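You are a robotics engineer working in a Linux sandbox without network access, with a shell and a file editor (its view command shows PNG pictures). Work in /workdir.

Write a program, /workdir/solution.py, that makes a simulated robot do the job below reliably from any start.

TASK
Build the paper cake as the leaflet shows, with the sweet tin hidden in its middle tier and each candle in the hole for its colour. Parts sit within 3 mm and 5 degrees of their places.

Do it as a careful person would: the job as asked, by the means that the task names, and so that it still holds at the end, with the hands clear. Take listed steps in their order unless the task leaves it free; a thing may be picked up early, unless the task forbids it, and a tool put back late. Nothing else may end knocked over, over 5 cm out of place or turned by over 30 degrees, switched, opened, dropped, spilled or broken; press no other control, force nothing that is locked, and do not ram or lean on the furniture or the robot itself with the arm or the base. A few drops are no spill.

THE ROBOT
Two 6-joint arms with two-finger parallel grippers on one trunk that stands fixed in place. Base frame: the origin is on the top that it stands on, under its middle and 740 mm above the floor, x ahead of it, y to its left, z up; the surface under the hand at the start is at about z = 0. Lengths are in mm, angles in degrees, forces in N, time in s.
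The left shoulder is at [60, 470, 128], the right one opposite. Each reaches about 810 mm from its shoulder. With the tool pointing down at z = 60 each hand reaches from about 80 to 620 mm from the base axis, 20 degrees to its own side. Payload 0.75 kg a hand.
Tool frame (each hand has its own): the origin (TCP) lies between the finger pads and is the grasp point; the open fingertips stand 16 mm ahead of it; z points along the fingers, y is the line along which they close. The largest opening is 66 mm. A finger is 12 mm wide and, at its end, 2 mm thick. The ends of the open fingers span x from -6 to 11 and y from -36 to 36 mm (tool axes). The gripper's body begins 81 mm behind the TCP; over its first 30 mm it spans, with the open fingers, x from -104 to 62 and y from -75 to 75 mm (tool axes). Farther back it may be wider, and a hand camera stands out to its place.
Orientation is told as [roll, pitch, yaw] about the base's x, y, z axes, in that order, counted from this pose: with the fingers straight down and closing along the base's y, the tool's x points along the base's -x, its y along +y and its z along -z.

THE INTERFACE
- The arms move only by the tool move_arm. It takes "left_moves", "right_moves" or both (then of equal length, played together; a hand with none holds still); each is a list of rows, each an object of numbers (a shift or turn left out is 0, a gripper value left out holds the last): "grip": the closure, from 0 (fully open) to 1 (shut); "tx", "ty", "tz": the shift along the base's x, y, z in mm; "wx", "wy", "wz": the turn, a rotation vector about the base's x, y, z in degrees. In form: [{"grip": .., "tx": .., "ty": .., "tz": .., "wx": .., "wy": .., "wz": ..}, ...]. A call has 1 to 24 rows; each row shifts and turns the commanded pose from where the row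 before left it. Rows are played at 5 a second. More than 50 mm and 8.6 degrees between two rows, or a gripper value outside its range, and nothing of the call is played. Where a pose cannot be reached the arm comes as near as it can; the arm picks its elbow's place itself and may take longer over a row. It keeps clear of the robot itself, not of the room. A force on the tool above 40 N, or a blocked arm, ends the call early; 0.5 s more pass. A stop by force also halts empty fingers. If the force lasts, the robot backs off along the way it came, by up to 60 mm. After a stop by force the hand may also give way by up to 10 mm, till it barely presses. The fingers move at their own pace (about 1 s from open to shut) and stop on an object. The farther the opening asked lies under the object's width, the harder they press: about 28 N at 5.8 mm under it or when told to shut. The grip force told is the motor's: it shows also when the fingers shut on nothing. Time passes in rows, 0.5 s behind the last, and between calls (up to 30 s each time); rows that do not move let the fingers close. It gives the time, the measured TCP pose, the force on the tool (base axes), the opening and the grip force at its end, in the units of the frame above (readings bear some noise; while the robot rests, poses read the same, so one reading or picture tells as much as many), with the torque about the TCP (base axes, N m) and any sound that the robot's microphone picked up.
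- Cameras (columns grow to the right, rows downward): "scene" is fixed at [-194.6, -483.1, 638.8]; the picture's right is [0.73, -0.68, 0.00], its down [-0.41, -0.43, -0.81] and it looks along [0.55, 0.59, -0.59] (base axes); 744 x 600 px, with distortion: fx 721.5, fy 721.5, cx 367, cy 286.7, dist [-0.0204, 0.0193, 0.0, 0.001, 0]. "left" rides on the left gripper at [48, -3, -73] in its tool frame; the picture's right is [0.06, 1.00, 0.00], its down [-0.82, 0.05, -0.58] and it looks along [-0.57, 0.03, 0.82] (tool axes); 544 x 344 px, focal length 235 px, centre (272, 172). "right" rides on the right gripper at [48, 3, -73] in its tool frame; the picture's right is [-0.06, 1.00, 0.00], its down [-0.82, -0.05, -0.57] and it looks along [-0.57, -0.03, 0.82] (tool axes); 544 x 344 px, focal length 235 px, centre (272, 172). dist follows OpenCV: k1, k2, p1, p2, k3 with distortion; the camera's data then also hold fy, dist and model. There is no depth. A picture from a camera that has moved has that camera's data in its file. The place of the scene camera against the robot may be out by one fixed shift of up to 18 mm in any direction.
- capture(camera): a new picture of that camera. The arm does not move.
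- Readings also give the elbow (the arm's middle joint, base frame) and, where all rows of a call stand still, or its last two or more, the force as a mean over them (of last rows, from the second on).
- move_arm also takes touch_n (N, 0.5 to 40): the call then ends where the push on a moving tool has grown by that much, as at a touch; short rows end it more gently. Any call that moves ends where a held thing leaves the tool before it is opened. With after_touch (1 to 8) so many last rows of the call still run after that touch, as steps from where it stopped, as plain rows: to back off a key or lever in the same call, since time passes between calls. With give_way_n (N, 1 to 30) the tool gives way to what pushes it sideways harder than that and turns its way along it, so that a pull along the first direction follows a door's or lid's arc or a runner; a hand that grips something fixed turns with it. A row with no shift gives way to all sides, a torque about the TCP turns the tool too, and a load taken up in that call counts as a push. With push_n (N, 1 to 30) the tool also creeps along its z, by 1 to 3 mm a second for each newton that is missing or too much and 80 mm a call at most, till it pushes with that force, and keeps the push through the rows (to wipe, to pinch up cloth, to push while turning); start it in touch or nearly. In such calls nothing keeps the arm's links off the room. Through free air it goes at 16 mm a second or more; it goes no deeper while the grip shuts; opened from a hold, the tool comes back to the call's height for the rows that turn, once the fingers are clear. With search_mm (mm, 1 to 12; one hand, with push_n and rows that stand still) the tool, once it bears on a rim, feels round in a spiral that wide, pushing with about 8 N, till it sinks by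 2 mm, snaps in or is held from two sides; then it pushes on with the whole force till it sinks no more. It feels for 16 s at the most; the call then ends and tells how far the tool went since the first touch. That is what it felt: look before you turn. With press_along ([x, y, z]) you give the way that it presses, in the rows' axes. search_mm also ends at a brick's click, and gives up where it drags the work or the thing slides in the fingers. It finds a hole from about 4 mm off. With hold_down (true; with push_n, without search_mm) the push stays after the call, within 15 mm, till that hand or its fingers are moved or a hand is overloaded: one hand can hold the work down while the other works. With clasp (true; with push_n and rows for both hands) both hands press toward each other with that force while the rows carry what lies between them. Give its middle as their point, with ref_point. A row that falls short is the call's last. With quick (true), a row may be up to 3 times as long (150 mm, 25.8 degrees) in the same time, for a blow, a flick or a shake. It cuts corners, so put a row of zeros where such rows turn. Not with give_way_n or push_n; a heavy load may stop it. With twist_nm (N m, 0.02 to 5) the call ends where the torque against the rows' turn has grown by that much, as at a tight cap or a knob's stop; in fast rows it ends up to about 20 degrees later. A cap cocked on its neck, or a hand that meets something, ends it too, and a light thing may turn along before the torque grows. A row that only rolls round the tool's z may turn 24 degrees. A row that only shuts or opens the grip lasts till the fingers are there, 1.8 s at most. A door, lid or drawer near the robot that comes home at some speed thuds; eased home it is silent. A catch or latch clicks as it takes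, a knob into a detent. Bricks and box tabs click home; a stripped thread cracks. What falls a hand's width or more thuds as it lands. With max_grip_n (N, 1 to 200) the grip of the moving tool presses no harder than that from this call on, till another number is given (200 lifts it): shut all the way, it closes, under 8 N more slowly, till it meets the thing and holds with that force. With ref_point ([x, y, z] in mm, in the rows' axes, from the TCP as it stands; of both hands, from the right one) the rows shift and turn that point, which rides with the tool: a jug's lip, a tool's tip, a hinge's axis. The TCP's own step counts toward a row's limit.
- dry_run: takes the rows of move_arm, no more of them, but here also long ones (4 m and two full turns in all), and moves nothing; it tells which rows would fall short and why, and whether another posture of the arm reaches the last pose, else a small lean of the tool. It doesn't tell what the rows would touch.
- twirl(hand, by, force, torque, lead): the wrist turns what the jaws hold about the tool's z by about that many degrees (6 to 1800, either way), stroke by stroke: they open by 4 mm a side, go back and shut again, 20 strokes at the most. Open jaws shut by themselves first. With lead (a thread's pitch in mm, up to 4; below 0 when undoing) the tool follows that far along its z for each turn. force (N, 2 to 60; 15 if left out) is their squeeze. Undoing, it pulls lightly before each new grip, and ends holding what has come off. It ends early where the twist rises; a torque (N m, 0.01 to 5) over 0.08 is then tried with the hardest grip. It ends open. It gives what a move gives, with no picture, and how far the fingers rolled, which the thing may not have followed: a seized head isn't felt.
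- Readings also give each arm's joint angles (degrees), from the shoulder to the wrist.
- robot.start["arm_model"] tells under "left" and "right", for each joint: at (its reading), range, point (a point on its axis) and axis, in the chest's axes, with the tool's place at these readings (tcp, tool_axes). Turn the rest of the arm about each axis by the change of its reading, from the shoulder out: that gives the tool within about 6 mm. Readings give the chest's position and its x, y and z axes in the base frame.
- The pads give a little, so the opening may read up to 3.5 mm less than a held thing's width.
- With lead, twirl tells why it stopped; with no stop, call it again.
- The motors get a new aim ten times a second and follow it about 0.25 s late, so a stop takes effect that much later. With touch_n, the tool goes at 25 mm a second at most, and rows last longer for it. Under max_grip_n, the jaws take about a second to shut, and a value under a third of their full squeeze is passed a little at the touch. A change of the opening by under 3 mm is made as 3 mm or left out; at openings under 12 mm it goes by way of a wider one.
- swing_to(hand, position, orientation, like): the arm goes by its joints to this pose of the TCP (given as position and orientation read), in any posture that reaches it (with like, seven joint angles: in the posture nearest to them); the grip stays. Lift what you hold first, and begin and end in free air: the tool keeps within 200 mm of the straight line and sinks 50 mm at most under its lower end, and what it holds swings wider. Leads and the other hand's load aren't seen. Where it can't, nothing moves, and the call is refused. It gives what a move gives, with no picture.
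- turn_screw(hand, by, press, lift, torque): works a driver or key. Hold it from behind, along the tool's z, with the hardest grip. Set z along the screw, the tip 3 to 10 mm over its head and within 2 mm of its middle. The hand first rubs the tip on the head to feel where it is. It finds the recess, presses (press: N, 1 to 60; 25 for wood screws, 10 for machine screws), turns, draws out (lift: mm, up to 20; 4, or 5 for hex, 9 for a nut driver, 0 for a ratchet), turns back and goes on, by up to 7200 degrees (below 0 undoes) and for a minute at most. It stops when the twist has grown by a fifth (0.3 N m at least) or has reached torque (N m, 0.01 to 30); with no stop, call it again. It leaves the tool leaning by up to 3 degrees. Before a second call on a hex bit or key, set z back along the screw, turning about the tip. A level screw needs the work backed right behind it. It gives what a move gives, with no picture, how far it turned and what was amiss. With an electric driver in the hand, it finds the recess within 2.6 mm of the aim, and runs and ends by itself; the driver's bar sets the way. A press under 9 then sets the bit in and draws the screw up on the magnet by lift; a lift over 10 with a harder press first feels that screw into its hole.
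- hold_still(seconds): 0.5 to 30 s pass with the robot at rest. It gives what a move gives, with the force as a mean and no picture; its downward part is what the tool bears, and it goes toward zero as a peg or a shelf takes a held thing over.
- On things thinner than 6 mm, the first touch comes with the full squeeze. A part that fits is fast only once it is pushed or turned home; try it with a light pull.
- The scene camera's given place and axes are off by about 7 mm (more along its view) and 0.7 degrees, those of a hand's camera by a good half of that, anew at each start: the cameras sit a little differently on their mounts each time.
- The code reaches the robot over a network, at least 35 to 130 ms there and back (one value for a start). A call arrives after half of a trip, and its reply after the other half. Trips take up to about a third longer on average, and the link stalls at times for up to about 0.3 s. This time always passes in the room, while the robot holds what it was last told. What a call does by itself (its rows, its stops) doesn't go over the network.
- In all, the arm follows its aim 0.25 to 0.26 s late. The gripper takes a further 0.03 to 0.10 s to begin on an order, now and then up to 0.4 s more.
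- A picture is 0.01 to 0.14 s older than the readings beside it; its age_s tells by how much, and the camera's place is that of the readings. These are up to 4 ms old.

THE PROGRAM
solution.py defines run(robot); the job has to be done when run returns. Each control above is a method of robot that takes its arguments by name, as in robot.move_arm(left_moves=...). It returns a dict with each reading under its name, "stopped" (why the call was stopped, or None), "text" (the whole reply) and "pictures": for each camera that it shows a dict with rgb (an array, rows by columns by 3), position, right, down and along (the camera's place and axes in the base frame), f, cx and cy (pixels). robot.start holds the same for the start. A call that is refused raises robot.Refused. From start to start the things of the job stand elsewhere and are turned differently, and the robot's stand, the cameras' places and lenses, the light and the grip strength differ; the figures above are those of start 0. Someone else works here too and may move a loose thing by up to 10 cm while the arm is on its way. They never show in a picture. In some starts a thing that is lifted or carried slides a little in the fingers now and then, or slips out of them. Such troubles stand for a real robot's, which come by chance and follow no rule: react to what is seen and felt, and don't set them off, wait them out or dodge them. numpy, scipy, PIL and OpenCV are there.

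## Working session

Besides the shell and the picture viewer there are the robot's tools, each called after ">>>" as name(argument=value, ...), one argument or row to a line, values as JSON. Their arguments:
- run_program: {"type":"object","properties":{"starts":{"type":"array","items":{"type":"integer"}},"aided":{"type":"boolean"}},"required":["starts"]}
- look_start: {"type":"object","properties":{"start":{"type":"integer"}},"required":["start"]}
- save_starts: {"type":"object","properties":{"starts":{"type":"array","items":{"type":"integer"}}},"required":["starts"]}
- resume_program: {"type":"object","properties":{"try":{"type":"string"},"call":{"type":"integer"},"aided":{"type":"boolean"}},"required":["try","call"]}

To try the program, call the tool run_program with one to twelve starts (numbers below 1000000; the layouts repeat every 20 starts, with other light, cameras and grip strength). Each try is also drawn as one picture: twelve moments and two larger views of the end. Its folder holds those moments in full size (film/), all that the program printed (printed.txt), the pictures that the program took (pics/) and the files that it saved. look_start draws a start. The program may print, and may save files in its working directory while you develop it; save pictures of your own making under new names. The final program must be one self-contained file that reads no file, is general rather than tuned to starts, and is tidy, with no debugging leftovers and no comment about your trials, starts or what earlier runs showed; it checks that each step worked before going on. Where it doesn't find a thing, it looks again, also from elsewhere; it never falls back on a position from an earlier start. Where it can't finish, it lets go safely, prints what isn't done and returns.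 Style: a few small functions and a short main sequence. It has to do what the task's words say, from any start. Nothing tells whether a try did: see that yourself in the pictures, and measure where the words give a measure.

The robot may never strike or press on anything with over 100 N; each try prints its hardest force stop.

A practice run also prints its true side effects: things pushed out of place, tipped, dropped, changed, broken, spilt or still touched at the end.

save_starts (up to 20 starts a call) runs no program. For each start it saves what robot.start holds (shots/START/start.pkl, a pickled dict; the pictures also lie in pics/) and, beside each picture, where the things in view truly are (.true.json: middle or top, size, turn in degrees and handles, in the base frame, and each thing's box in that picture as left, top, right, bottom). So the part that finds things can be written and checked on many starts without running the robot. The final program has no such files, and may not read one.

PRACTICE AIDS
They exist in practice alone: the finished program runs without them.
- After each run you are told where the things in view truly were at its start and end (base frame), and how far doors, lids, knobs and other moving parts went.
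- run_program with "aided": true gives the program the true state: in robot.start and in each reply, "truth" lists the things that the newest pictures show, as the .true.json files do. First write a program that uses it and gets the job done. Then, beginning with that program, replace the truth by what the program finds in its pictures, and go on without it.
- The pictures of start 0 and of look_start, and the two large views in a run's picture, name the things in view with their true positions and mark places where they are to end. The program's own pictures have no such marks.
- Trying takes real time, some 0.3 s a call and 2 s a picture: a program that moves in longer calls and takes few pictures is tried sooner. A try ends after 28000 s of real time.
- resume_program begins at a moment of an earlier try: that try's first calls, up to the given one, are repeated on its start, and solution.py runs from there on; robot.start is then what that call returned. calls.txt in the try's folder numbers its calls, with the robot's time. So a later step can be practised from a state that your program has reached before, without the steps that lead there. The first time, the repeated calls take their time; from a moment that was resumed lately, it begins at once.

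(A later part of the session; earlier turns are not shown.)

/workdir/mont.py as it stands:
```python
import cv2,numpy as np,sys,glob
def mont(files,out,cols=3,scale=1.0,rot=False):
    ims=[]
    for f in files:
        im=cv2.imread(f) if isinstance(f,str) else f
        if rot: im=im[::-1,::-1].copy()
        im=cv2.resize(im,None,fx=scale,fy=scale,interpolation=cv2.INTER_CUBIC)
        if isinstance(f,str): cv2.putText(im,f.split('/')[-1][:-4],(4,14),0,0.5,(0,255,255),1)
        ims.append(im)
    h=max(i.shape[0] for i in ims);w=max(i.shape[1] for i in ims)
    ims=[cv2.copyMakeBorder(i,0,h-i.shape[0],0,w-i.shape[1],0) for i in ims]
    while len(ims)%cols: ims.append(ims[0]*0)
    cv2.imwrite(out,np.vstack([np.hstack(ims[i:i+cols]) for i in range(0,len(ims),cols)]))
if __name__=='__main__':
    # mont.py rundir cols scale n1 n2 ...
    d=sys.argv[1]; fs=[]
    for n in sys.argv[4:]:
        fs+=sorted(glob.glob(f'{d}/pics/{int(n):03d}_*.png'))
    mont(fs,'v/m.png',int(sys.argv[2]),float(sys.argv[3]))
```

```bash
cd /workdir && cat src/a_geom.py src/b_parts.py src/c_vision.py
```

```text
import itertools
from collections import namedtuple

import cv2
import numpy as np
from scipy.spatial.transform import Rotation

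norm = np.linalg.norm
UP = np.array([0.0, 0.0, 1.0])


class Trouble(Exception):
    """A step went wrong in a way that a fresh look may put right."""


# ---------------------------------------------------------------- poses and arm kinematics

def spin(axis, angle):
    """Rotation matrices about a coordinate axis (0, 1 or 2), one for each angle in radians."""
    i, j = (axis + 1) % 3, (axis + 2) % 3
    turn = np.zeros(np.shape(angle) + (3, 3))
    turn[..., axis, axis] = 1
    turn[..., i, i] = turn[..., j, j] = np.cos(angle)
    turn[..., j, i] = np.sin(angle)
    turn[..., i, j] = -turn[..., j, i]
    return turn


def frame(turn=np.eye(3), place=(0, 0, 0)):
    pose = np.zeros(np.broadcast_shapes(np.shape(turn)[:-2], np.shape(place)[:-1]) + (4, 4))
    pose[..., :3, :3], pose[..., :3, 3], pose[..., 3, 3] = turn, place, 1
    return pose


def inverse(pose):
    back = np.swapaxes(pose[..., :3, :3], -1, -2)
    return frame(back, -(back @ pose[..., :3, 3:])[..., 0])


def apply(pose, points):
    return np.asarray(points, float) @ np.swapaxes(pose[..., :3, :3], -1, -2) + (
        pose[:3, 3] if pose.ndim == 2 else pose[..., None, :3, 3])


def shifted(pose, by):
    return frame(place=by) @ pose


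def to_pose(six):
    """A pose from a rotation vector in degrees and a shift; to_six is the reverse."""
    return frame(Rotation.from_rotvec(six[:3], degrees=True).as_matrix(), six[3:])


def to_six(pose):
    return np.concatenate([Rotation.from_matrix(pose[..., :3, :3]).as_rotvec(degrees=True), pose[..., :3, 3]], -1)


def unit(vectors):
    return vectors / (norm(vectors, axis=-1, keepdims=True) + 1e-9)


def ramp(value, low, high):
    return np.clip((value - low) / (high - low), 0, 1)


TOOL_DOWN = np.diag([-1.0, 1.0, -1.0])
UPPER_ARM, FOREARM, HAND = np.array([59.55, 0, 300]), 300, 200
JOINT_LOW = np.radians([-140, -80, 33, -160, 16, -160])
JOINT_HIGH = np.radians([140, 63, 165, 160, 116, 160])


def forward(joints):
    """Tool pose and elbow from the shoulder. Joints: waist, shoulder, elbow, forearm roll, wrist pitch, wrist roll."""
    q = np.moveaxis(joints, -1, 0)
    upper = spin(2, q[0]) @ spin(1, q[1])
    fore = upper @ spin(1, q[2] - np.pi / 2)
    tool = fore @ spin(0, q[3]) @ spin(1, q[4] + np.pi / 2) @ spin(2, q[5])
    elbow = upper @ UPPER_ARM
    return frame(tool, elbow + FOREARM * fore[..., 0] + HAND * tool[..., 2]), elbow


def backward(pose):
    """Joints for a tool pose, elbow up and wrist bent down. Out of reach gives a straight elbow."""
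    wrist = pose[..., :3, 3] - HAND * pose[..., :3, 2]
    upper, crank = norm(UPPER_ARM), np.arctan2(UPPER_ARM[0], UPPER_ARM[2])
    bend = np.arccos(np.clip(((wrist ** 2).sum(-1) - upper ** 2 - FOREARM ** 2) / (2 * upper * FOREARM), -1, 1))
    waist = np.arctan2(wrist[..., 1], wrist[..., 0])
    lean = (np.arctan2(norm(wrist[..., :2], axis=-1), wrist[..., 2])
            - np.arctan2(FOREARM * np.sin(bend), upper + FOREARM * np.cos(bend)))
    rest = np.swapaxes(spin(2, waist) @ spin(1, lean + bend - np.pi / 2), -1, -2) @ pose[..., :3, :3]
    return np.stack([waist, lean - crank, bend + crank, np.arctan2(rest[..., 1, 2], -rest[..., 2, 2]),
                     np.arccos(np.clip(rest[..., 0, 2], -1, 1)), np.arctan2(rest[..., 0, 1], -rest[..., 0, 0])], -1)


def within_limits(joints):
    return ((joints > JOINT_LOW) & (joints < JOINT_HIGH)).all(-1)


def leaning(heading, lean, roll=0.0):
    """Tool axes with the fingers leaning from straight down toward a heading (radians)."""
    return spin(2, heading) @ spin(1, -np.asarray(lean)) @ spin(2, roll) @ TOOL_DOWN


# ---------------------------------------------------------------- what the things look like

# Paints as (hue, hue tolerance, least saturation, most saturation); pale ones count by their brightness.
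PAINTS = {
    "red": (0, 11, 0.5, 1), "orange": (26, 8, 0.6, 1), "yellow": (52, 9, 0.5, 1), "green": (125, 25, 0.28, 1),
    "blue": (220, 18, 0.4, 1), "purple": (272, 18, 0.35, 1), "pink": (333, 13, 0.25, 0.62),
    "teal": (160, 22, 0.22, 1), "lilac": (272, 28, 0.15, 0.6), "gold": (42, 8, 0.68, 1),
    "crimson": (349, 13, 0.5, 1), "pale": (0, 360, -1, 0.24),
}
CANDLES = ("red", "orange", "yellow", "green", "blue", "purple", "pink")
PAINT_TABLE = np.array(list(PAINTS.values()), float)

Tube = namedtuple("Tube", "radius low high side cap bore", defaults=[0.0])


def edge(points, tangent, inward, facing, paint):
    """Samples of an edge: place, direction, the way into the painted face, that face's normal, its paint."""
    columns = np.broadcast_arrays(points, tangent, inward, facing)
    return np.hstack(columns + type(columns)([np.full((len(points), 1), list(PAINTS).index(paint))]))


def spokes(count):
    return spin(2, np.arange(count) * 2 * np.pi / count)[..., 0]


def circle(centre, radius, paint, count, painted_inside=True):
    out = spokes(count)
    return edge(centre + radius * out, np.cross(UP, out), -out if painted_inside else out, UP, paint)


def polygon(corners, facing, paint, count):
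    """The edges of a flat face whose corners run anticlockwise about its normal."""
    steps = (np.arange(count)[:, None] + 1) / (count + 1)
    return np.vstack([edge(a + steps * (b - a), unit(b - a), np.cross(facing, unit(b - a)), facing, paint)
                      for a, b in zip(corners, np.roll(corners, -1, 0))])


class Shape:
    """A thing made of coaxial tubes on its z axis, plus any further edges."""

    def __init__(self, name, tubes=(), marks=()):
        self.name, self.tubes = name, list(tubes)
        edges = list(marks)
        for tube in self.tubes:
            out = spokes(int(np.clip(tube.radius * 1.5, 16, 48)))
            along = np.cross(UP, out)
            for height, facing in ((tube.low, -UP), (tube.high, UP)):
                rim = tube.radius * out + height * UP
                if tube.side:
                    edges.append(edge(rim, along, -facing, out, tube.side))
                if tube.cap:
                    edges.append(edge(rim, along, -out, facing, tube.cap))
                if tube.cap and tube.bore:
                    edges.append(edge(tube.bore * out + height * UP, along, out, facing, tube.cap))
        self.edges = np.vstack(edges)

    def outline(self, eye):
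        """The edges that face an eye, with the tubes' side contours."""
        edges = [self.edges[(unit(eye - self.edges[:, :3]) * self.edges[:, 9:12]).sum(1) > 0.15]]
        for tube in self.tubes:
            if tube.side and norm(eye[:2]) > 2 * tube.radius:
                heights = np.linspace(tube.low, tube.high, int((tube.high - tube.low) / 3) + 4)[1:-1, None]
                for side in (1, -1):
                    out = spin(2, np.arctan2(eye[1], eye[0]) + side * np.arccos(tube.radius / norm(eye[:2])))[:, 0]
                    edges.append(edge(tube.radius * out + heights * UP, UP, -out, out, tube.side))
        return np.vstack(edges)

    def hides(self, points, eye, slack=0.3):
        """Which of the points the tubes hide from an eye; all in this shape's own frame."""
        hidden = np.zeros(len(points), bool)
        ray = eye - points + 1e-6
        nearest = -(points[:, :2] * ray[:, :2]).sum(1) / (ray[:, :2] ** 2).sum(1)
        for tube in self.tubes:
            ends = (np.array([[tube.low + slack], [tube.high - slack]]) - points[:, 2]) / ray[:, 2]
            enter, leave = np.clip(ends.min(0), 0, 1), np.clip(ends.max(0), 0, 1)
            least, first, last = (norm(points[:, :2] + t[:, None] * ray[:, :2], axis=1)
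                                  for t in (np.clip(nearest, enter, leave), enter, leave))
            hidden |= (leave > enter) & (least < tube.radius - slack) & (np.maximum(first, last) > tube.bore + slack)
        return hidden


BOARD_TOP, TIER_TOP, BOSS_TOP = 12.0, 60.2, 68.0
CANDLE_HOLES = {paint: spin(2, np.radians(210 - 40 * k)) @ [66, 0, TIER_TOP] for k, paint in enumerate(CANDLES)}
SQUARE = np.array([[1, 1, 0], [-1, 1, 0], [-1, -1, 0], [1, -1, 0]], float)
ROSE_HOLES = 80 * SQUARE + BOARD_TOP * UP
CAKE = Shape("cake base", [Tube(79.9, BOARD_TOP, TIER_TOP, None, "pale"), Tube(43.5, TIER_TOP, BOSS_TOP, None, None)],
             [circle(hole, 11.9, paint, 10) for paint, hole in CANDLE_HOLES.items()]
             + [circle(hole, 6.0, paint, 12, False) for paint, hole in CANDLE_HOLES.items()]
             + [circle(hole, 3.9, "pale", 10, False) for hole in ROSE_HOLES]
             + [polygon(100.2 * SQUARE + BOARD_TOP * UP, UP, "pale", 14)])


# ---------------------------------------------------------------- seeing

def likeness(rgb, paints):
    """How much each colour looks like a paint (rows of PAINT_TABLE), from 0 to 1."""
    hue, saturation, value = np.moveaxis(cv2.cvtColor(np.maximum(rgb, 1e-3), cv2.COLOR_RGB2HSV), -1, 0)
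    middle, tolerance, least, most = np.moveaxis(np.asarray(paints, np.float32), -1, 0)
    off = np.abs((hue - middle + 180) % 360 - 180)
    return (ramp(off, 1.5 * tolerance, 0.7 * tolerance) * ramp(saturation, least - 0.12, least + 0.04)
            * ramp(saturation, most + 0.1, most) * np.where(least < 0, ramp(value, 0.15, 1), ramp(value, 0.06, 0.14)))


class Picture:
    """A hand camera's picture. Its place follows the arm's calibration as that gets better."""

    def __init__(self, arm, shot):
        self.arm, self.joints = arm, arm.read.copy()
        self.focal, self.centre = shot["f"], np.array([shot["cx"], shot["cy"]])
        self.rgb = cv2.GaussianBlur(shot["rgb"].astype(np.float32) / 255, (0, 0), 0.6) * arm.gains
        self.size = np.array(self.rgb.shape[1::-1])
        self.fingers = self.finger_mask()
        self.maps = {}

    def finger_mask(self):
        bright, dim = self.rgb.max(2), self.rgb.min(2)
        dark = ((bright < 0.27) & (bright - dim < 0.07)).astype(np.uint8)
        dark[:int(self.centre[1] * 0.65)] = 0
        _, labels = cv2.connectedComponents(cv2.morphologyEx(dark, cv2.MORPH_OPEN, np.ones((3, 3), np.uint8)))
        joined = np.isin(labels, labels[-1][labels[-1] > 0])
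        return cv2.dilate(joined.astype(np.uint8), np.ones((7, 7), np.uint8)) > 0

    @property
    def camera(self):
        return self.arm.camera(self.joints)

    def pixels(self, seen):
        return seen[..., :2] / np.maximum(seen[..., 2:], 1) * self.focal + self.centre

    def look_up(self, pixels):
        """Array indices of pixels, and whether they show the room rather than a finger or nothing."""
        inside = ((pixels > 3) & (pixels < self.size - 4)).all(-1)
        whole = np.where(inside[..., None], pixels + 0.5, 0).astype(int)
        index = whole[..., 1], whole[..., 0]
        return index, inside & ~self.fingers[index]

    def paint_map(self, paint):
        if paint not in self.maps:
            self.maps[paint] = likeness(self.rgb, PAINTS[paint]).astype(np.float16)
        return self.maps[paint]

    def match(self, shape, pose, reach, others):
        """Seeks a shape's edges near their places. Rows: point, plane it has to lie in (scaled to pixels), found."""
        camera = self.camera
        eye = apply(inverse(pose), camera[:3, 3])
        edges = shape.outline(eye)
        to_camera = inverse(camera) @ pose
        seen = apply(to_camera, edges[:, :3])
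        keep = self.look_up(self.pixels(seen))[1] & (seen[:, 2] > 30) & ~shape.hides(edges[:, :3], eye)
        for other, at in others:
            keep &= ~other.hides(apply(inverse(at) @ pose, edges[:, :3]), apply(inverse(at), camera[:3, 3]), -0.7)
        edges, seen = edges[keep], seen[keep]
        if not len(edges):
            return np.zeros((0, 8))
        start = self.pixels(seen)
        along, inward = (self.pixels(seen + 0.1 * edges[:, k:k + 3] @ to_camera[:3, :3].T) - start for k in (3, 6))
        out = unit(along)[:, ::-1] * [1, -1]
        out *= -np.sign((out * inward).sum(1, keepdims=True))
        steps = np.arange(-reach - 2.5, reach + 2.6, 0.5)
        line = (start[:, None] + steps[:, None] * out[:, None]).astype(np.float32)
        colours = cv2.remap(self.rgb, line[..., 0], line[..., 1], cv2.INTER_CUBIC, borderMode=cv2.BORDER_REPLICATE)
        painted = likeness(colours, PAINT_TABLE[edges[:, 12].astype(int), None])
        contrast = norm(colours[:, 5:-3] - colours[:, 3:-5], axis=2)
        inner, outer, steps = painted[:, :-8], painted[:, 8:], steps[4:-4]
        peak = (contrast[:, 1:-1] >= contrast[:, :-2]) & (contrast[:, 1:-1] >= contrast[:, 2:])
        score = (contrast * np.maximum(inner - 0.75 * outer, 0) * np.exp(-0.5 * (steps / reach) ** 2))[:, 1:-1] * peak
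        row, best = np.arange(len(edges)), score.argmax(1) + 1
        before, top, after = (contrast[row, best + k] for k in (-1, 0, 1))
        offset = steps[best] + 0.25 * np.clip((after - before) / np.maximum(2 * top - before - after, 1e-5), -1, 1)
        found = start + offset[:, None] * out
        good = (score.max(1) > 0.003) & (top > 0.03) & (inner[row, best] > 0.25) & self.look_up(found)[1]
        plane = np.c_[out * self.focal, -((found - self.centre) * out).sum(1)] / seen[:, 2:] @ camera[:3, :3].T
        return np.c_[edges[:, :3], plane, plane @ camera[:3, 3], good]


Fit = namedtuple("Fit", "pose information share count")


def fit(shape, pose, pictures, doubt, reaches=(6, 3, 2), others=()):
    """Lays a shape's edges onto the pictures. doubt: how far the given pose may be out (3 turns, 3 shifts)."""
    given, prior = pose, 1 / np.square(doubt)
    for reach in reaches:
        rows = np.vstack([picture.match(shape, pose, reach, others) for picture in pictures])
        points, planes, levels = np.split(rows[rows[:, 7] > 0, :7], [3, 6], axis=1)
        for scale in np.maximum(reach * np.array([0.5, 0.3, 0.2, 0.2]), 0.4):
            miss = (apply(pose, points) * planes).sum(1) - levels[:, 0]
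            local = planes @ pose[:3, :3]
            slope = np.c_[np.radians(np.cross(points, local)), local]
            weighted = slope.T / (1 + (miss / scale) ** 2) / 0.5 ** 2
            information = weighted @ slope
            pull = weighted @ miss + prior * to_six(inverse(given) @ pose)
            pose = pose @ to_pose(-np.linalg.solve(information + np.diag(prior), pull))
    count = int((np.abs(miss) < 0.9).sum())
    return Fit(pose, information, count / max(len(rows), 1), count)


def guess_cake(picture):
    """The likeliest poses of the cake, from where its coloured flowers show on the plane of its top."""
    cell, margin = 3, 26
    xs, ys = np.arange(60, 720, cell), np.arange(-420, 420, cell)
    plane = np.stack(np.broadcast_arrays(xs[:, None], ys, TIER_TOP), -1)
    index, shown = picture.look_up(picture.pixels(apply(inverse(picture.camera), plane)))
    blur = lambda paint, width: cv2.GaussianBlur(picture.paint_map(paint)[index] * np.float32(shown), (0, 0), width / cell)
    spots = {paint: np.sqrt(np.maximum(blur(paint, 7) - blur(paint, 18), 0)) for paint in CANDLES}
    guesses = []
    for yaw in np.radians(np.arange(0, 360, 5)):
        score = 0
        for paint, hole in CANDLE_HOLES.items():
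            i, j = np.round(spin(2, yaw)[:2] @ hole / cell).astype(int) + margin
            score = score + spots[paint][i:i + len(xs) - 2 * margin, j:j + len(ys) - 2 * margin]
        i, j = np.unravel_index(score.argmax(), score.shape)
        guesses.append((score[i, j], yaw, xs[i + margin], ys[j + margin]))
    return [frame(spin(2, yaw), [x, y, 0]) for _, yaw, x, y in sorted(guesses, reverse=True)[:3]]
```

```bash
cd /workdir && cat src/d_arm.py src/e_calib.py exp.py solution.py show.py
```

```text
# ---------------------------------------------------------------- an arm

CAMERA_TURNS = {"left": [-28.09, -26.44, 83.55], "right": [-26.88, -28.51, 90.12]}
DEAD_BAND = np.radians([0.27, 0.62, 0.36, 0.12, 0.07, 0.27])


class Arm:
    """One arm. Its joints truly stand a fixed offset from their readings; poses here are true ones."""

    def __init__(self, robot, side):
        self.robot, self.side, self.sign = robot, side, 1 if side == "left" else -1
        self.shoulder = np.array(robot.start["arm_model"][side]["point"][1]) + [0, 0, 128]
        self.mount = to_pose(CAMERA_TURNS[side] + [47.7, -2.9 * self.sign, -73.3])
        self.errors = np.zeros(18)  # six joint offsets, then how the camera and the shoulder sit (see to_pose)
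        self.gains = np.ones(3, np.float32)
        self.take_readings(robot.start)
        self.slack = np.zeros(6)  # where each command lies in its joint's dead band
        self.aim = self.read - self.sag(self.read)

    def take_readings(self, reply):
        turn = Rotation.from_euler("xyz", reply[self.side + "_orientation"], degrees=True).as_matrix()
        self.read = backward(frame(turn @ TOOL_DOWN, reply[self.side + "_position"] - self.shoulder))
        self.opening = reply[self.side + "_opening"]

    @property
    def joints(self):
        return self.read + np.radians(self.errors[:6])

    @property
    def pose(self):
        return self.base @ forward(self.joints)[0]

    @property
    def base(self):
        return shifted(to_pose(self.errors[12:]), self.shoulder)

    def solve(self, poses):
        return backward(inverse(self.base) @ poses)

    def camera(self, read, errors=None):
        errors = self.errors if errors is None else errors
        tool = to_pose(errors[12:]) @ forward(read + np.radians(errors[:6]))[0]
        return shifted(tool @ to_pose(errors[6:12]) @ self.mount, self.shoulder)

    def look(self):
        return Picture(self, self.robot.capture(camera=self.side)["pictures"][self.side])

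    def sag(self, joints):
        """How far gravity bends each joint past its command."""
        tool, elbow = forward(joints)
        out = spin(2, joints[0])[:, 0]
        wrist, hand = tool[:3, 3] - HAND * tool[:3, 2], tool[:3, 3] - 110 * tool[:3, 2]
        roll_axis = unit(wrist - elbow)
        pitch_axis = unit(np.cross(roll_axis, tool[:3, 2]))
        twist = np.cross(UP, hand - wrist)
        return np.radians([0, out @ (3.0 * elbow + 0.7 * wrist + 1.3 * hand),
                           out @ (0.7 * wrist + 1.3 * hand - 2.0 * elbow),
                           9 * twist @ roll_axis, 3 * twist @ pitch_axis, 0]) / 1000

    def play(self, path, grip=None, rest=1, **options):
        """Follows true joint positions, one a row, leading each joint by its dead band. Tells why it stopped."""
        steps, at, slack = [], self.read, self.slack
        for target in np.asarray(path) - np.radians(self.errors[:6]):
            slack = np.where(np.abs(target - at) > 2e-4, np.sign(target - at) * DEAD_BAND, slack)
            steps.append((target + slack - self.sag(target), slack))
            at = target
        steps += steps[-1:] * rest
        for first in range(0, len(steps), 24):
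            part = steps[first:first + 24]
            poses = forward(np.array([self.aim] + [aim for aim, _ in part]))[0]
            turns = Rotation.from_matrix(poses[1:, :3, :3] @ np.swapaxes(poses[:-1, :3, :3], 1, 2))
            moves = np.c_[np.diff(poses[:, :3, 3], axis=0), turns.as_rotvec(degrees=True)]
            rows = [dict(zip(("tx", "ty", "tz", "wx", "wy", "wz"), move)) for move in moves.tolist()]
            if grip is not None:
                rows[0]["grip"] = grip
            reply = self.robot.move_arm(**{self.side + "_moves": rows}, **options)
            self.take_readings(reply)
            self.aim, self.slack = part[-1]
            if reply["stopped"]:
                self.slack = np.zeros(6)
                break
        self.aim = self.read + self.slack - self.sag(self.read)
        return reply["stopped"]

    def pace(self, waypoints, speed):
        """Rows through the waypoints (joints) at about speed mm a row, easing off at the end."""
        fine = np.vstack([np.linspace(a, b, 30) for a, b in zip([self.joints] + list(waypoints), waypoints)])
        poses = forward(fine)[0]
        step = np.maximum(norm(np.diff(poses[:, :3, 3], axis=0), axis=1),
                          5 * norm(to_six(inverse(poses[:-1]) @ poses[1:])[:, :3], axis=1))
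        gone = np.r_[0, np.cumsum(step + 1e-6)]
        left, marks = 0.0, []
        while left < gone[-1] - 0.3:
            marks.insert(0, gone[-1] - left)
            left += min(speed, 1.5 + 1.2 * left, 0.3 * speed + 0.6 * (gone[-1] - left))
        return np.stack([np.interp(marks or gone[-1:], gone, column) for column in fine.T], 1)

    def move(self, waypoints, speed=26, **options):
        stopped = self.play(self.pace(waypoints, speed), **options)
        if stopped:
            raise Trouble(f"the {self.side} arm stopped: {stopped}")

    def line(self, pose, speed=14, **options):
        """Moves the tool straight to a pose."""
        start = self.pose
        six = to_six(inverse(start) @ pose)
        self.move(self.solve(np.array([start @ to_pose(six * t) for t in np.linspace(0, 1, 7)[1:]])),
                  speed, **options)

    def set_opening(self, width, **options):
        reply = self.robot.move_arm(**{self.side + "_moves": [{"grip": float(np.clip(1 - width / 66, 0, 1))}]}, **options)
        self.take_readings(reply)


# ---------------------------------------------------------------- calibration on the cake

Sighting = namedtuple("Sighting", "arm joints cake_in_camera weight")
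ERROR_DOUBT = np.array([2.0, 1.0, 1.0, 3.0, 3.0, 3.0, 0.3, 0.3, 0.3, 4.0, 4.0, 4.0, 0.4, 0.4, 0.01, 2.5, 2.5, 1.5])


def sight_cake(picture, guesses, reaches, others=()):
    """The cake's pose as this one picture shows it, or None."""
    best = max((fit(CAKE, guess, [picture], [4, 4, 4, 15, 15, 15], reaches, others) for guess in guesses),
               key=lambda found: found.count)
    if best.count < 60 or best.share < 0.55:
        return None
    spread = 2 * np.linalg.inv(best.information + 1e-3 * np.eye(6)) + np.diag([0.03] * 3 + [0.15] * 3) ** 2
    return Sighting(picture.arm, picture.joints, inverse(picture.camera) @ best.pose,
                    np.linalg.cholesky(np.linalg.inv(spread)).T)


def calibrate(arms, sightings, cake):
    """Fits both arms' errors and the cake's place to all sightings. Returns the cake's pose."""
    def cake_at(values):
        return frame(spin(2, np.radians(values[0])), [*values[1:], 0])

    def misses(values):
        found = np.zeros((len(sightings), 6))
        for k, (arm, rows, joints, seen) in enumerate(groups):
            if rows:
                found[rows] = to_six(inverse(cake_at(values[36:])) @ arm.camera(joints, values[18 * k:18 * k + 18]) @ seen)
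        return (weights @ found[..., None])[..., 0]

    groups = []
    for arm in arms:
        rows = [k for k, sighting in enumerate(sightings) if sighting.arm is arm]
        groups.append((arm, rows, np.array([sightings[k].joints for k in rows]),
                       np.array([sightings[k].cake_in_camera for k in rows])))
    weights = np.array([sighting.weight for sighting in sightings])
    values = np.r_[arms[0].errors, arms[1].errors, np.degrees(np.arctan2(cake[1, 0], cake[0, 0])), cake[:2, 3]]
    prior = 1 / np.r_[ERROR_DOUBT, ERROR_DOUBT, 1e4, 1e4, 1e4] ** 2
    for scale in (1000, 30, 5, 4, 4):
        miss = misses(values)
        slope = np.stack([(misses(values + 1e-3 * step) - miss).ravel() / 1e-3 for step in np.eye(39)], 1)
        weighted = slope.T / np.repeat(1 + (miss ** 2).sum(1) / scale ** 2, 6)
        values = values - np.linalg.solve(weighted @ slope + np.diag(prior), weighted @ miss.ravel() + prior * values)
    arms[0].errors, arms[1].errors = values[:18], values[18:36]
    calibrate.miss = miss
    return cake_at(values[36:])
from core import *
import core,pickle
np.set_printoptions(precision=2,suppress=True,linewidth=170)
rad=np.radians
BOX=np.array([[x,y,z] for x in(-104,62) for y in(-75,75) for z in(-81,-125)]+[[0,y,16] for y in(-36,36)])
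LOG=[]
def park(a): a.move([a.solve(frame(leaning(rad(-30*a.sign),0),[300,380*a.sign,260]))])
def snap(a,tag=''):
    o=a.robot.capture(camera=a.side);shot=o['pictures'][a.side];p=Picture(a,shot)
    LOG.append(dict(tag=tag,side=a.side,shot=shot,read=a.read.copy(),opening=a.opening,truth=o.get('truth'),all={b.side:(b.read.copy(),b.opening) for b in ARMS}));return p
def save(cake): pickle.dump(dict(log=LOG,cake=cake,errors={a.side:a.errors for a in ARMS}),open('log.pkl','wb'))
def setup(robot,n=9):
    global ARMS
    L,R=ARMS=[Arm(robot,'left'),Arm(robot,'right')]
    t=[t for t in robot.start['truth'] if t['name']=='paper cake base'][0];cake=frame(spin(2,rad(t['yaw'])),t['centre'][:2]+[0]);tc=cake.copy()
    rng=np.random.default_rng(0);S=[];park(R)
    for a in ARMS:
        N=3000;Rm=leaning(rad(-a.sign*rng.uniform(10,100,N)),rad(rng.uniform(-10,50,N)),rad(rng.uniform(-180,180,N)))
        view=Rm@unit(np.array([-.3,0,.95]));P=frame(Rm,cake[:3,3]+[0,0,50]-view*rng.uniform(190,280,(N,1))-Rm@[48,0,-73]);Q=a.solve(P)
        def ok(Q):
            B=apply(a.base@forward(Q)[0],BOX);return (B[...,2].min(-1)>110)&(B[...,0]<cake[0,3]+85+.45*B[...,2]).all(-1)&(B[...,0].min(-1)>90)
        Q=Q[within_limits(Q)&ok(Q)&(view[:,2]<-.6)];far=np.full(len(Q),1e9)
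        for k in range(n):
            far=np.minimum(far,norm((Q-a.joints)*[4,2,2,2,2,.6],axis=1))
            for i in np.argsort(-far):
                if ok(np.linspace(a.joints,Q[i],12)[1:]).all(): break
            a.move([Q[i]]);p=snap(a,'tour');x=sight_cake(p,guess_cake(p),(12,8,4,2,2))
            if x: S.append(x);cake=calibrate(ARMS,S,cake)
        park(a)
    print('cake',cake[:3,3],tc[:3,3],'chi',norm(calibrate.miss,axis=1));print(L.errors,R.errors,sep='\n')
    return L,R,cake,cake[:3,3]-tc[:3,3],S
def things(robot,off):
    T={}
    for t in robot.start['truth']: T.setdefault(t['name'],np.array(t['centre'])+off)
    return T
def goto(a,Rm,p): a.move([a.solve(frame(Rm,p))])
def look_from(a,target,heading,lean,dist,roll=0,tag='',line=False):
    Rm=leaning(rad(heading),rad(lean),rad(roll));P=frame(Rm,target-Rm@unit(np.array([-.35,0,.94]))*dist-Rm@[48,0,-73])
    assert within_limits(a.solve(P)),(tag,np.degrees(a.solve(P)))
    a.line(P,25) if line else a.move([a.solve(P)])
    return snap(a,tag)
import sys; sys.path.insert(0,'/workdir')
from exp import *
def run(robot):
    L,R,cake,off,S=setup(robot);T=things(robot,off)
    try:
        show=np.array([220,0,200.])
        def pick(a,Rm,p,force=10,w=66):
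            goto(a,Rm,p+[0,0,110]);a.set_opening(w);a.line(frame(Rm,p+[0,0,25]));a.line(frame(Rm,p),6);print('at',a.pose[:3,3]-p);a.line(frame(Rm,p),6);print('at',a.pose[:3,3]-p);snap(a,'pre')
            a.set_opening(0,max_grip_n=force);print('opening',a.opening);snap(a,'grasp');a.line(frame(Rm,p+[0,0,110]));snap(a,'lift')
        def put(a,Rm,p,w=66):
            goto(a,Rm,p+[0,0,110]);a.line(frame(Rm,p+[0,0,25]));a.line(frame(Rm,p),6);a.set_opening(w);a.line(frame(Rm,p+[0,0,110]))
        for name,dz in(('tier lid',27),('top tier',36)):
            p=T[name].copy();p[2]=dz;Rm=leaning(0,0)
            pick(L,Rm,p)
            goto(L,leaning(rad(-90),0),show)
            look_from(R,show-[0,0,10],90,55,170,tag=name+' side')
            goto(L,leaning(rad(-90),rad(50)),show);look_from(R,show+[0,8,-8],90,70,150,tag=name+' under')
            park(R);put(L,Rm,p)
        # bare gripper
        goto(L,leaning(rad(-90),0),show);look_from(R,show+[0,0,40],90,55,230,tag='grip')
        goto(L,leaning(rad(0),0),show);snap(R,'grip');L.set_opening(12);snap(R,'grip');snap(L,'own12')
        goto(L,leaning(rad(-90),0),show);snap(R,'grip');L.set_opening(66)
        goto(L,leaning(rad(-90),0,rad(-100)),show);snap(R,'grip');park(R);park(L)
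        for name,dz,hd in(('yellow paper candle',60,45),('star topper',62,90)):
            p=T[name].copy();p[2]=dz;Rm=leaning(rad(hd),rad(35))
            pick(R,Rm,p,w=35)
            goto(R,leaning(rad(0),rad(35)),show);look_from(L,show-[0,0,20],-90,55,150,tag=name+' side')
            goto(R,leaning(rad(90),rad(35)),show);snap(L,name+' front')
            goto(R,leaning(rad(90),rad(70)),show);snap(L,name+' under');park(L);put(R,Rm,p,35)
        p=T['paper rose'].copy();p[2]=19;Rm=leaning(rad(70),rad(25))
        pick(R,Rm,p,w=50)
        goto(R,leaning(rad(0),rad(25)),show);look_from(L,show-[0,0,5],-90,55,140,tag='rose side')
        goto(R,leaning(rad(90),rad(25)),show);snap(L,'rose front')
        goto(R,leaning(rad(90),rad(70)),show);snap(L,'rose under');park(L);put(R,Rm,p,50);park(R)
    finally: save(cake)
import sys,pickle,re
from mont import *
d=pickle.load(open(sys.argv[1]+'/log.pkl','rb'));ims=[]
for i,e in enumerate(d['log']):
    if re.search(sys.argv[4],f"{i}:{e['tag']}"):
        im=e['shot']['rgb'][::-1,::-1,::-1].copy()
        if len(sys.argv)>5: x0,y0,x1,y1=map(int,sys.argv[5].split(','));im=im[y0:y1,x0:x1].copy()
        cv2.putText(im,f"{i}:{e['tag']}",(2,10),0,.35,(0,255,255));ims.append(im)
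mont(ims,'v/m.png',int(sys.argv[2]),float(sys.argv[3]))
```

View /workdir/start0/pics/000_scene.png

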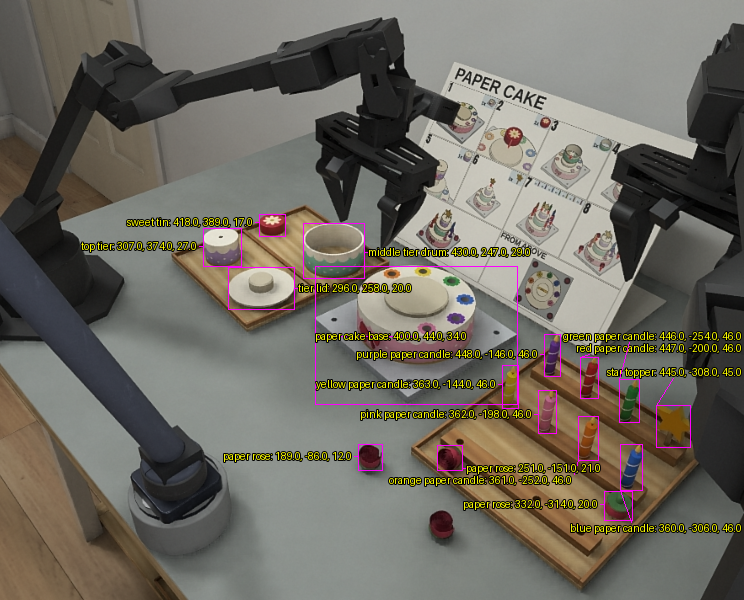

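```bash
cd /workdir && cat mont.py && python -c "
import pickle
d=pickle.load(open('runs/005_start0/log.pkl','rb'))
for i,e in enumerate(d['log']): print(i,e['tag'],e['side'],e['opening'],end=' | ')
" && cat shots/0/pics/*scene.true.json | head -c 3000; ls shots/0 shots/0/pics; python show.py runs/005_start0 3 1 '^(2[0-9]|3[0-3]):'
```

```text
import cv2,numpy as np,sys,glob
def mont(files,out,cols=3,scale=1.0,rot=False):
    ims=[]
    for f in files:
        im=cv2.imread(f) if isinstance(f,str) else f
        if rot: im=im[::-1,::-1].copy()
        im=cv2.resize(im,None,fx=scale,fy=scale,interpolation=cv2.INTER_CUBIC)
        if isinstance(f,str): cv2.putText(im,f.split('/')[-1][:-4],(4,14),0,0.5,(0,255,255),1)
        ims.append(im)
    h=max(i.shape[0] for i in ims);w=max(i.shape[1] for i in ims)
    ims=[cv2.copyMakeBorder(i,0,h-i.shape[0],0,w-i.shape[1],0) for i in ims]
    while len(ims)%cols: ims.append(ims[0]*0)
    cv2.imwrite(out,np.vstack([np.hstack(ims[i:i+cols]) for i in range(0,len(ims),cols)]))
if __name__=='__main__':
    # mont.py rundir cols scale n1 n2 ...
    d=sys.argv[1]; fs=[]
    for n in sys.argv[4:]:
        fs+=sorted(glob.glob(f'{d}/pics/{int(n):03d}_*.png'))
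    mont(fs,'v/m.png',int(sys.argv[2]),float(sys.argv[3]))
0 tour left 65.9 | 1 tour left 65.9 | 2 tour left 65.9 | 3 tour left 65.9 | 4 tour left 65.9 | 5 tour left 65.9 | 6 tour left 65.9 | 7 tour left 65.9 | 8 tour left 65.9 | 9 tour right 65.9 | 10 tour right 65.9 | 11 tour right 65.9 | 12 tour right 65.9 | 13 tour right 65.9 | 14 tour right 65.9 | 15 tour right 65.9 | 16 tour right 65.9 | 17 tour right 65.9 | 18 pre left 65.9 | 19 grasp left 60.5 | 20 lift left 64.0 | 21 tier lid side right 65.9 | 22 tier lid under right 65.9 | 23 pre left 64.0 | 24 grasp left 53.0 | 25 lift left 53.0 | 26 top tier side right 65.9 | 27 top tier under right 65.9 | 28 grip right 65.9 | 29 grip right 65.9 | 30 grip right 65.9 | 31 own12 left 14.4 | 32 grip right 65.9 | 33 grip right 65.9 | 34 pre right 35.1 | 35 grasp right 10.9 | 36 lift right 10.9 | 37 yellow paper candle side left 65.9 | 38 yellow paper candle front left 65.9 | 39 yellow paper candle under left 65.9 | 40 pre right 35.1 | 41 grasp right 7.4 | 42 lift right 7.4 | 43 star topper side left 65.9 | 44 star topper front left 65.9 | 45 star topper under left 65.9 | 46 pre right 50.3 | 47 grasp right 25.7 | 48 lift right 25.7 | 49 rose side left 65.9 | 50 rose front left 65.9 | 51 rose under left 65.9 | {"time_s": 0.0, "things": [{"name": "paper cake base", "centre": [400.0, 44.0, 34.0], "size": [200.0, 200.0, 68.0], "yaw": -95.0, "tilt": 0, "foot_top_z": [0.0, 68.0], "box": [315, 266, 517, 404]}, {"name": "middle tier drum", "centre": [430.0, 247.0, 29.0], "size": [94.0, 94.0, 42.0], "yaw": -95.0, "tilt": 0, "foot_top_z": [8.0, 50.0], "box": [303, 223, 364, 278]}, {"name": "sweet tin", "centre": [418.0, 389.0, 17.0], "size": [44.0, 44.0, 18.0], "yaw": 56.0, "tilt": 0, "foot_top_z": [8.0, 26.0], "box": [259, 214, 285, 236]},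 {"name": "tier lid", "centre": [296.0, 258.0, 20.0], "size": [98.0, 98.0, 24.0], "yaw": -95.0, "tilt": 0, "foot_top_z": [8.0, 33.0], "box": [228, 267, 294, 309]}, {"name": "top tier", "centre": [307.0, 374.0, 27.0], "size": [54.0, 54.0, 38.0], "yaw": -95.0, "tilt": 0, "foot_top_z": [8.0, 46.0], "box": [203, 228, 241, 266]}, {"name": "star topper", "centre": [445.0, -308.0, 45.0], "size": [46.0, 8.0, 74.0], "yaw": -91.0, "tilt": 0, "foot_top_z": [8.0, 82.0], "box": [656, 405, 690, 447]}, {"name": "red paper candle", "centre": [447.0, -200.0, 46.0], "size": [12.0, 12.0, 76.0], "yaw": -91.0, "tilt": 0, "foot_top_z": [8.0, 84.0], "box": [580, 357, 598, 398]}, {"name": "orange paper candle", "centre": [361.0, -252.0, 46.0], "size": [12.0, 12.0, 76.0], "yaw": -91.0, "tilt": 0, "foot_top_z": [8.0, 84.0], "box": [578, 416, 598, 460]}, {"name": "yellow paper candle", "centre": [363.0, -144.0, 46.0], "size": [12.0, 12.0, 76.0], "yaw": -91.0, "tilt": 0, "foot_top_z": [8.0, 84.0], "box": [502, 365, 518, 408]}, {"name": "green paper candle", "centre": [446.0, -254.0, 46.0], "size": [12.0, 12.0, 76.0], "yaw": -91.0, "tilt": 0, "foot_top_z": [8.0, 84.0], "box": [619, 379, 639, 422]}, {"name": "blue paper candle", "centre": [360.0, -306.0, 46.0], "size": [12.0, 12.0, 76.0], "yaw": -91.0, "tilt": 0, "foot_top_z": [8.0, 84.0], "box": [620, 444, 642, 490]}, {"name": "purple paper candle", "centre": [448.0, -146.0, 46.0], "size": [12.0, 12.0, 76.0], "yaw": -91.0, "tilt": 0, "foot_top_z": [8.0, 84.0], "box": [544, 334, 560, 376]}, {"name": "pink paper candle", "centre": [362.0, -198.0, 46.0], "size": [12.0, 12.0, 76.0], "yaw": -91.0, "tilt": 0, "foot_top_z": [8.0, 84.0], "box": [538, 390, 556, 433]}, {"name": "paper rose", "centre": [189.0, -86.0, 12.0], "size": [27.0, 27.0, 24.0], "yaw": -24.0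, "tilt": 0, "foot_top_z": [0.0, 25.0], "box": [358, 444, 382, 470]}, {"name": "paper rose", "centre": [251.0, -151.0, 21.0], "size": [27.0, 27.0, 24.0], "yaw": -65.0, "tilt": 64, "foot_top_z": [-2.0, 43.0], "box": [437, 445, 462, 470]}, {"name": "paper rose", "centre": [332.0, -314.0, 20.0], "size": [27.0, 27.0, 24.0], "yaw": -19.0, "tilt": 180, "foot_top_z": [8.0, 33.0], "box": [604, 491, 632, 520]}]}shots/0:
pics
start.pkl

shots/0/pics:
000_left.json
000_left.png
000_left.true.json
000_right.json
000_right.png
000_right.true.json
000_scene.json
000_scene.png
000_scene.true.json
```

View /workdir/v/m.png

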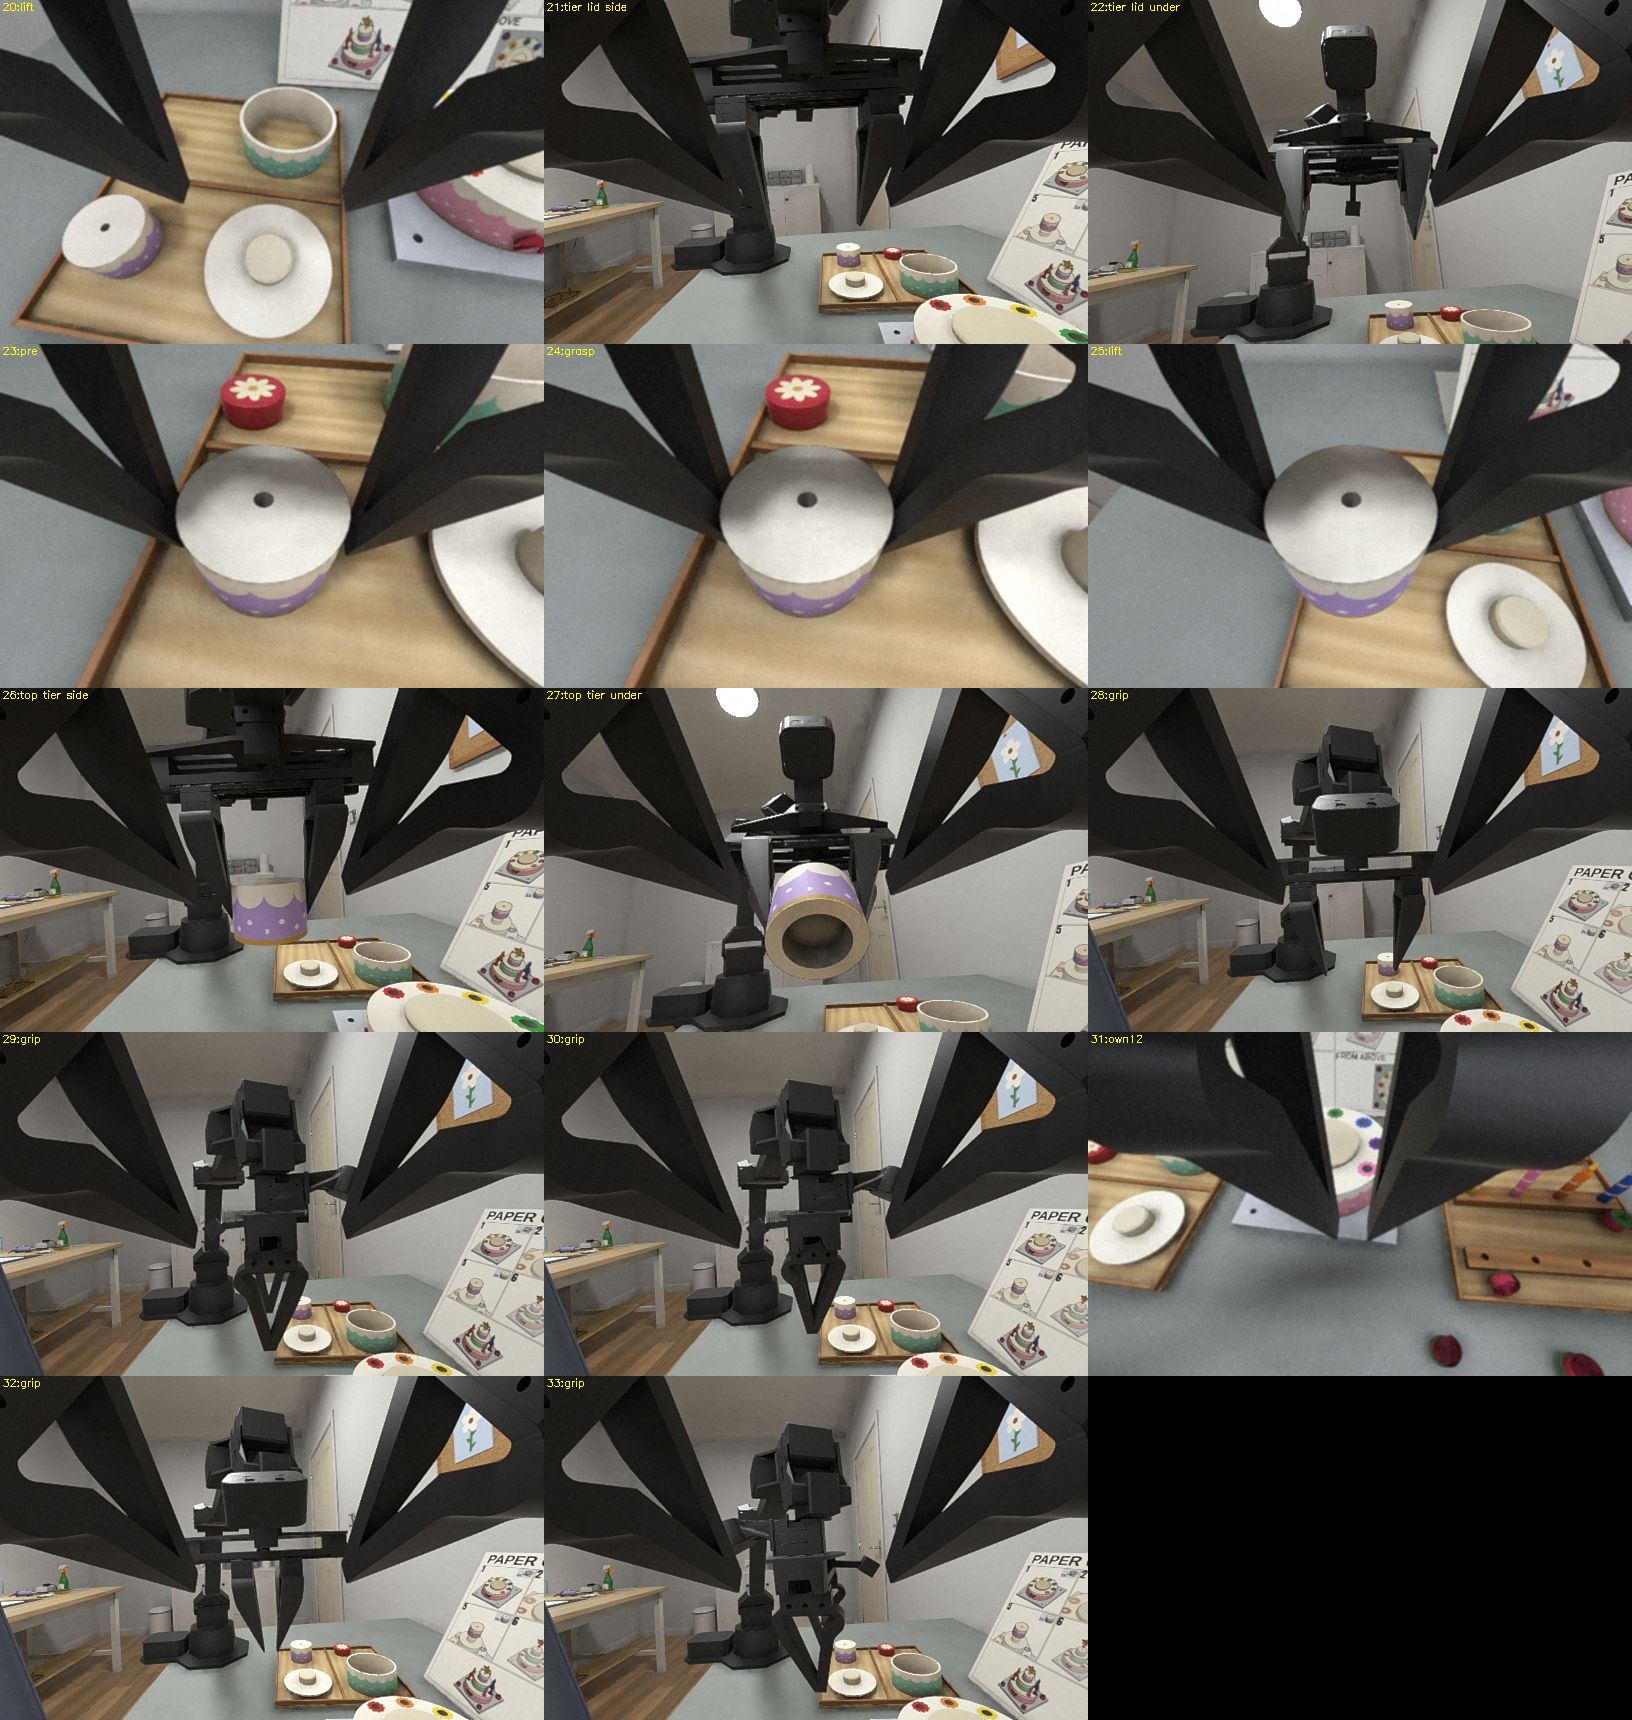

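```bash
cd /workdir && python show.py runs/005_start0 6 1.4 '^(3[4-9]|4[0-9]|5[01]):' 170,60,380,320
```

```text
(no output)
```

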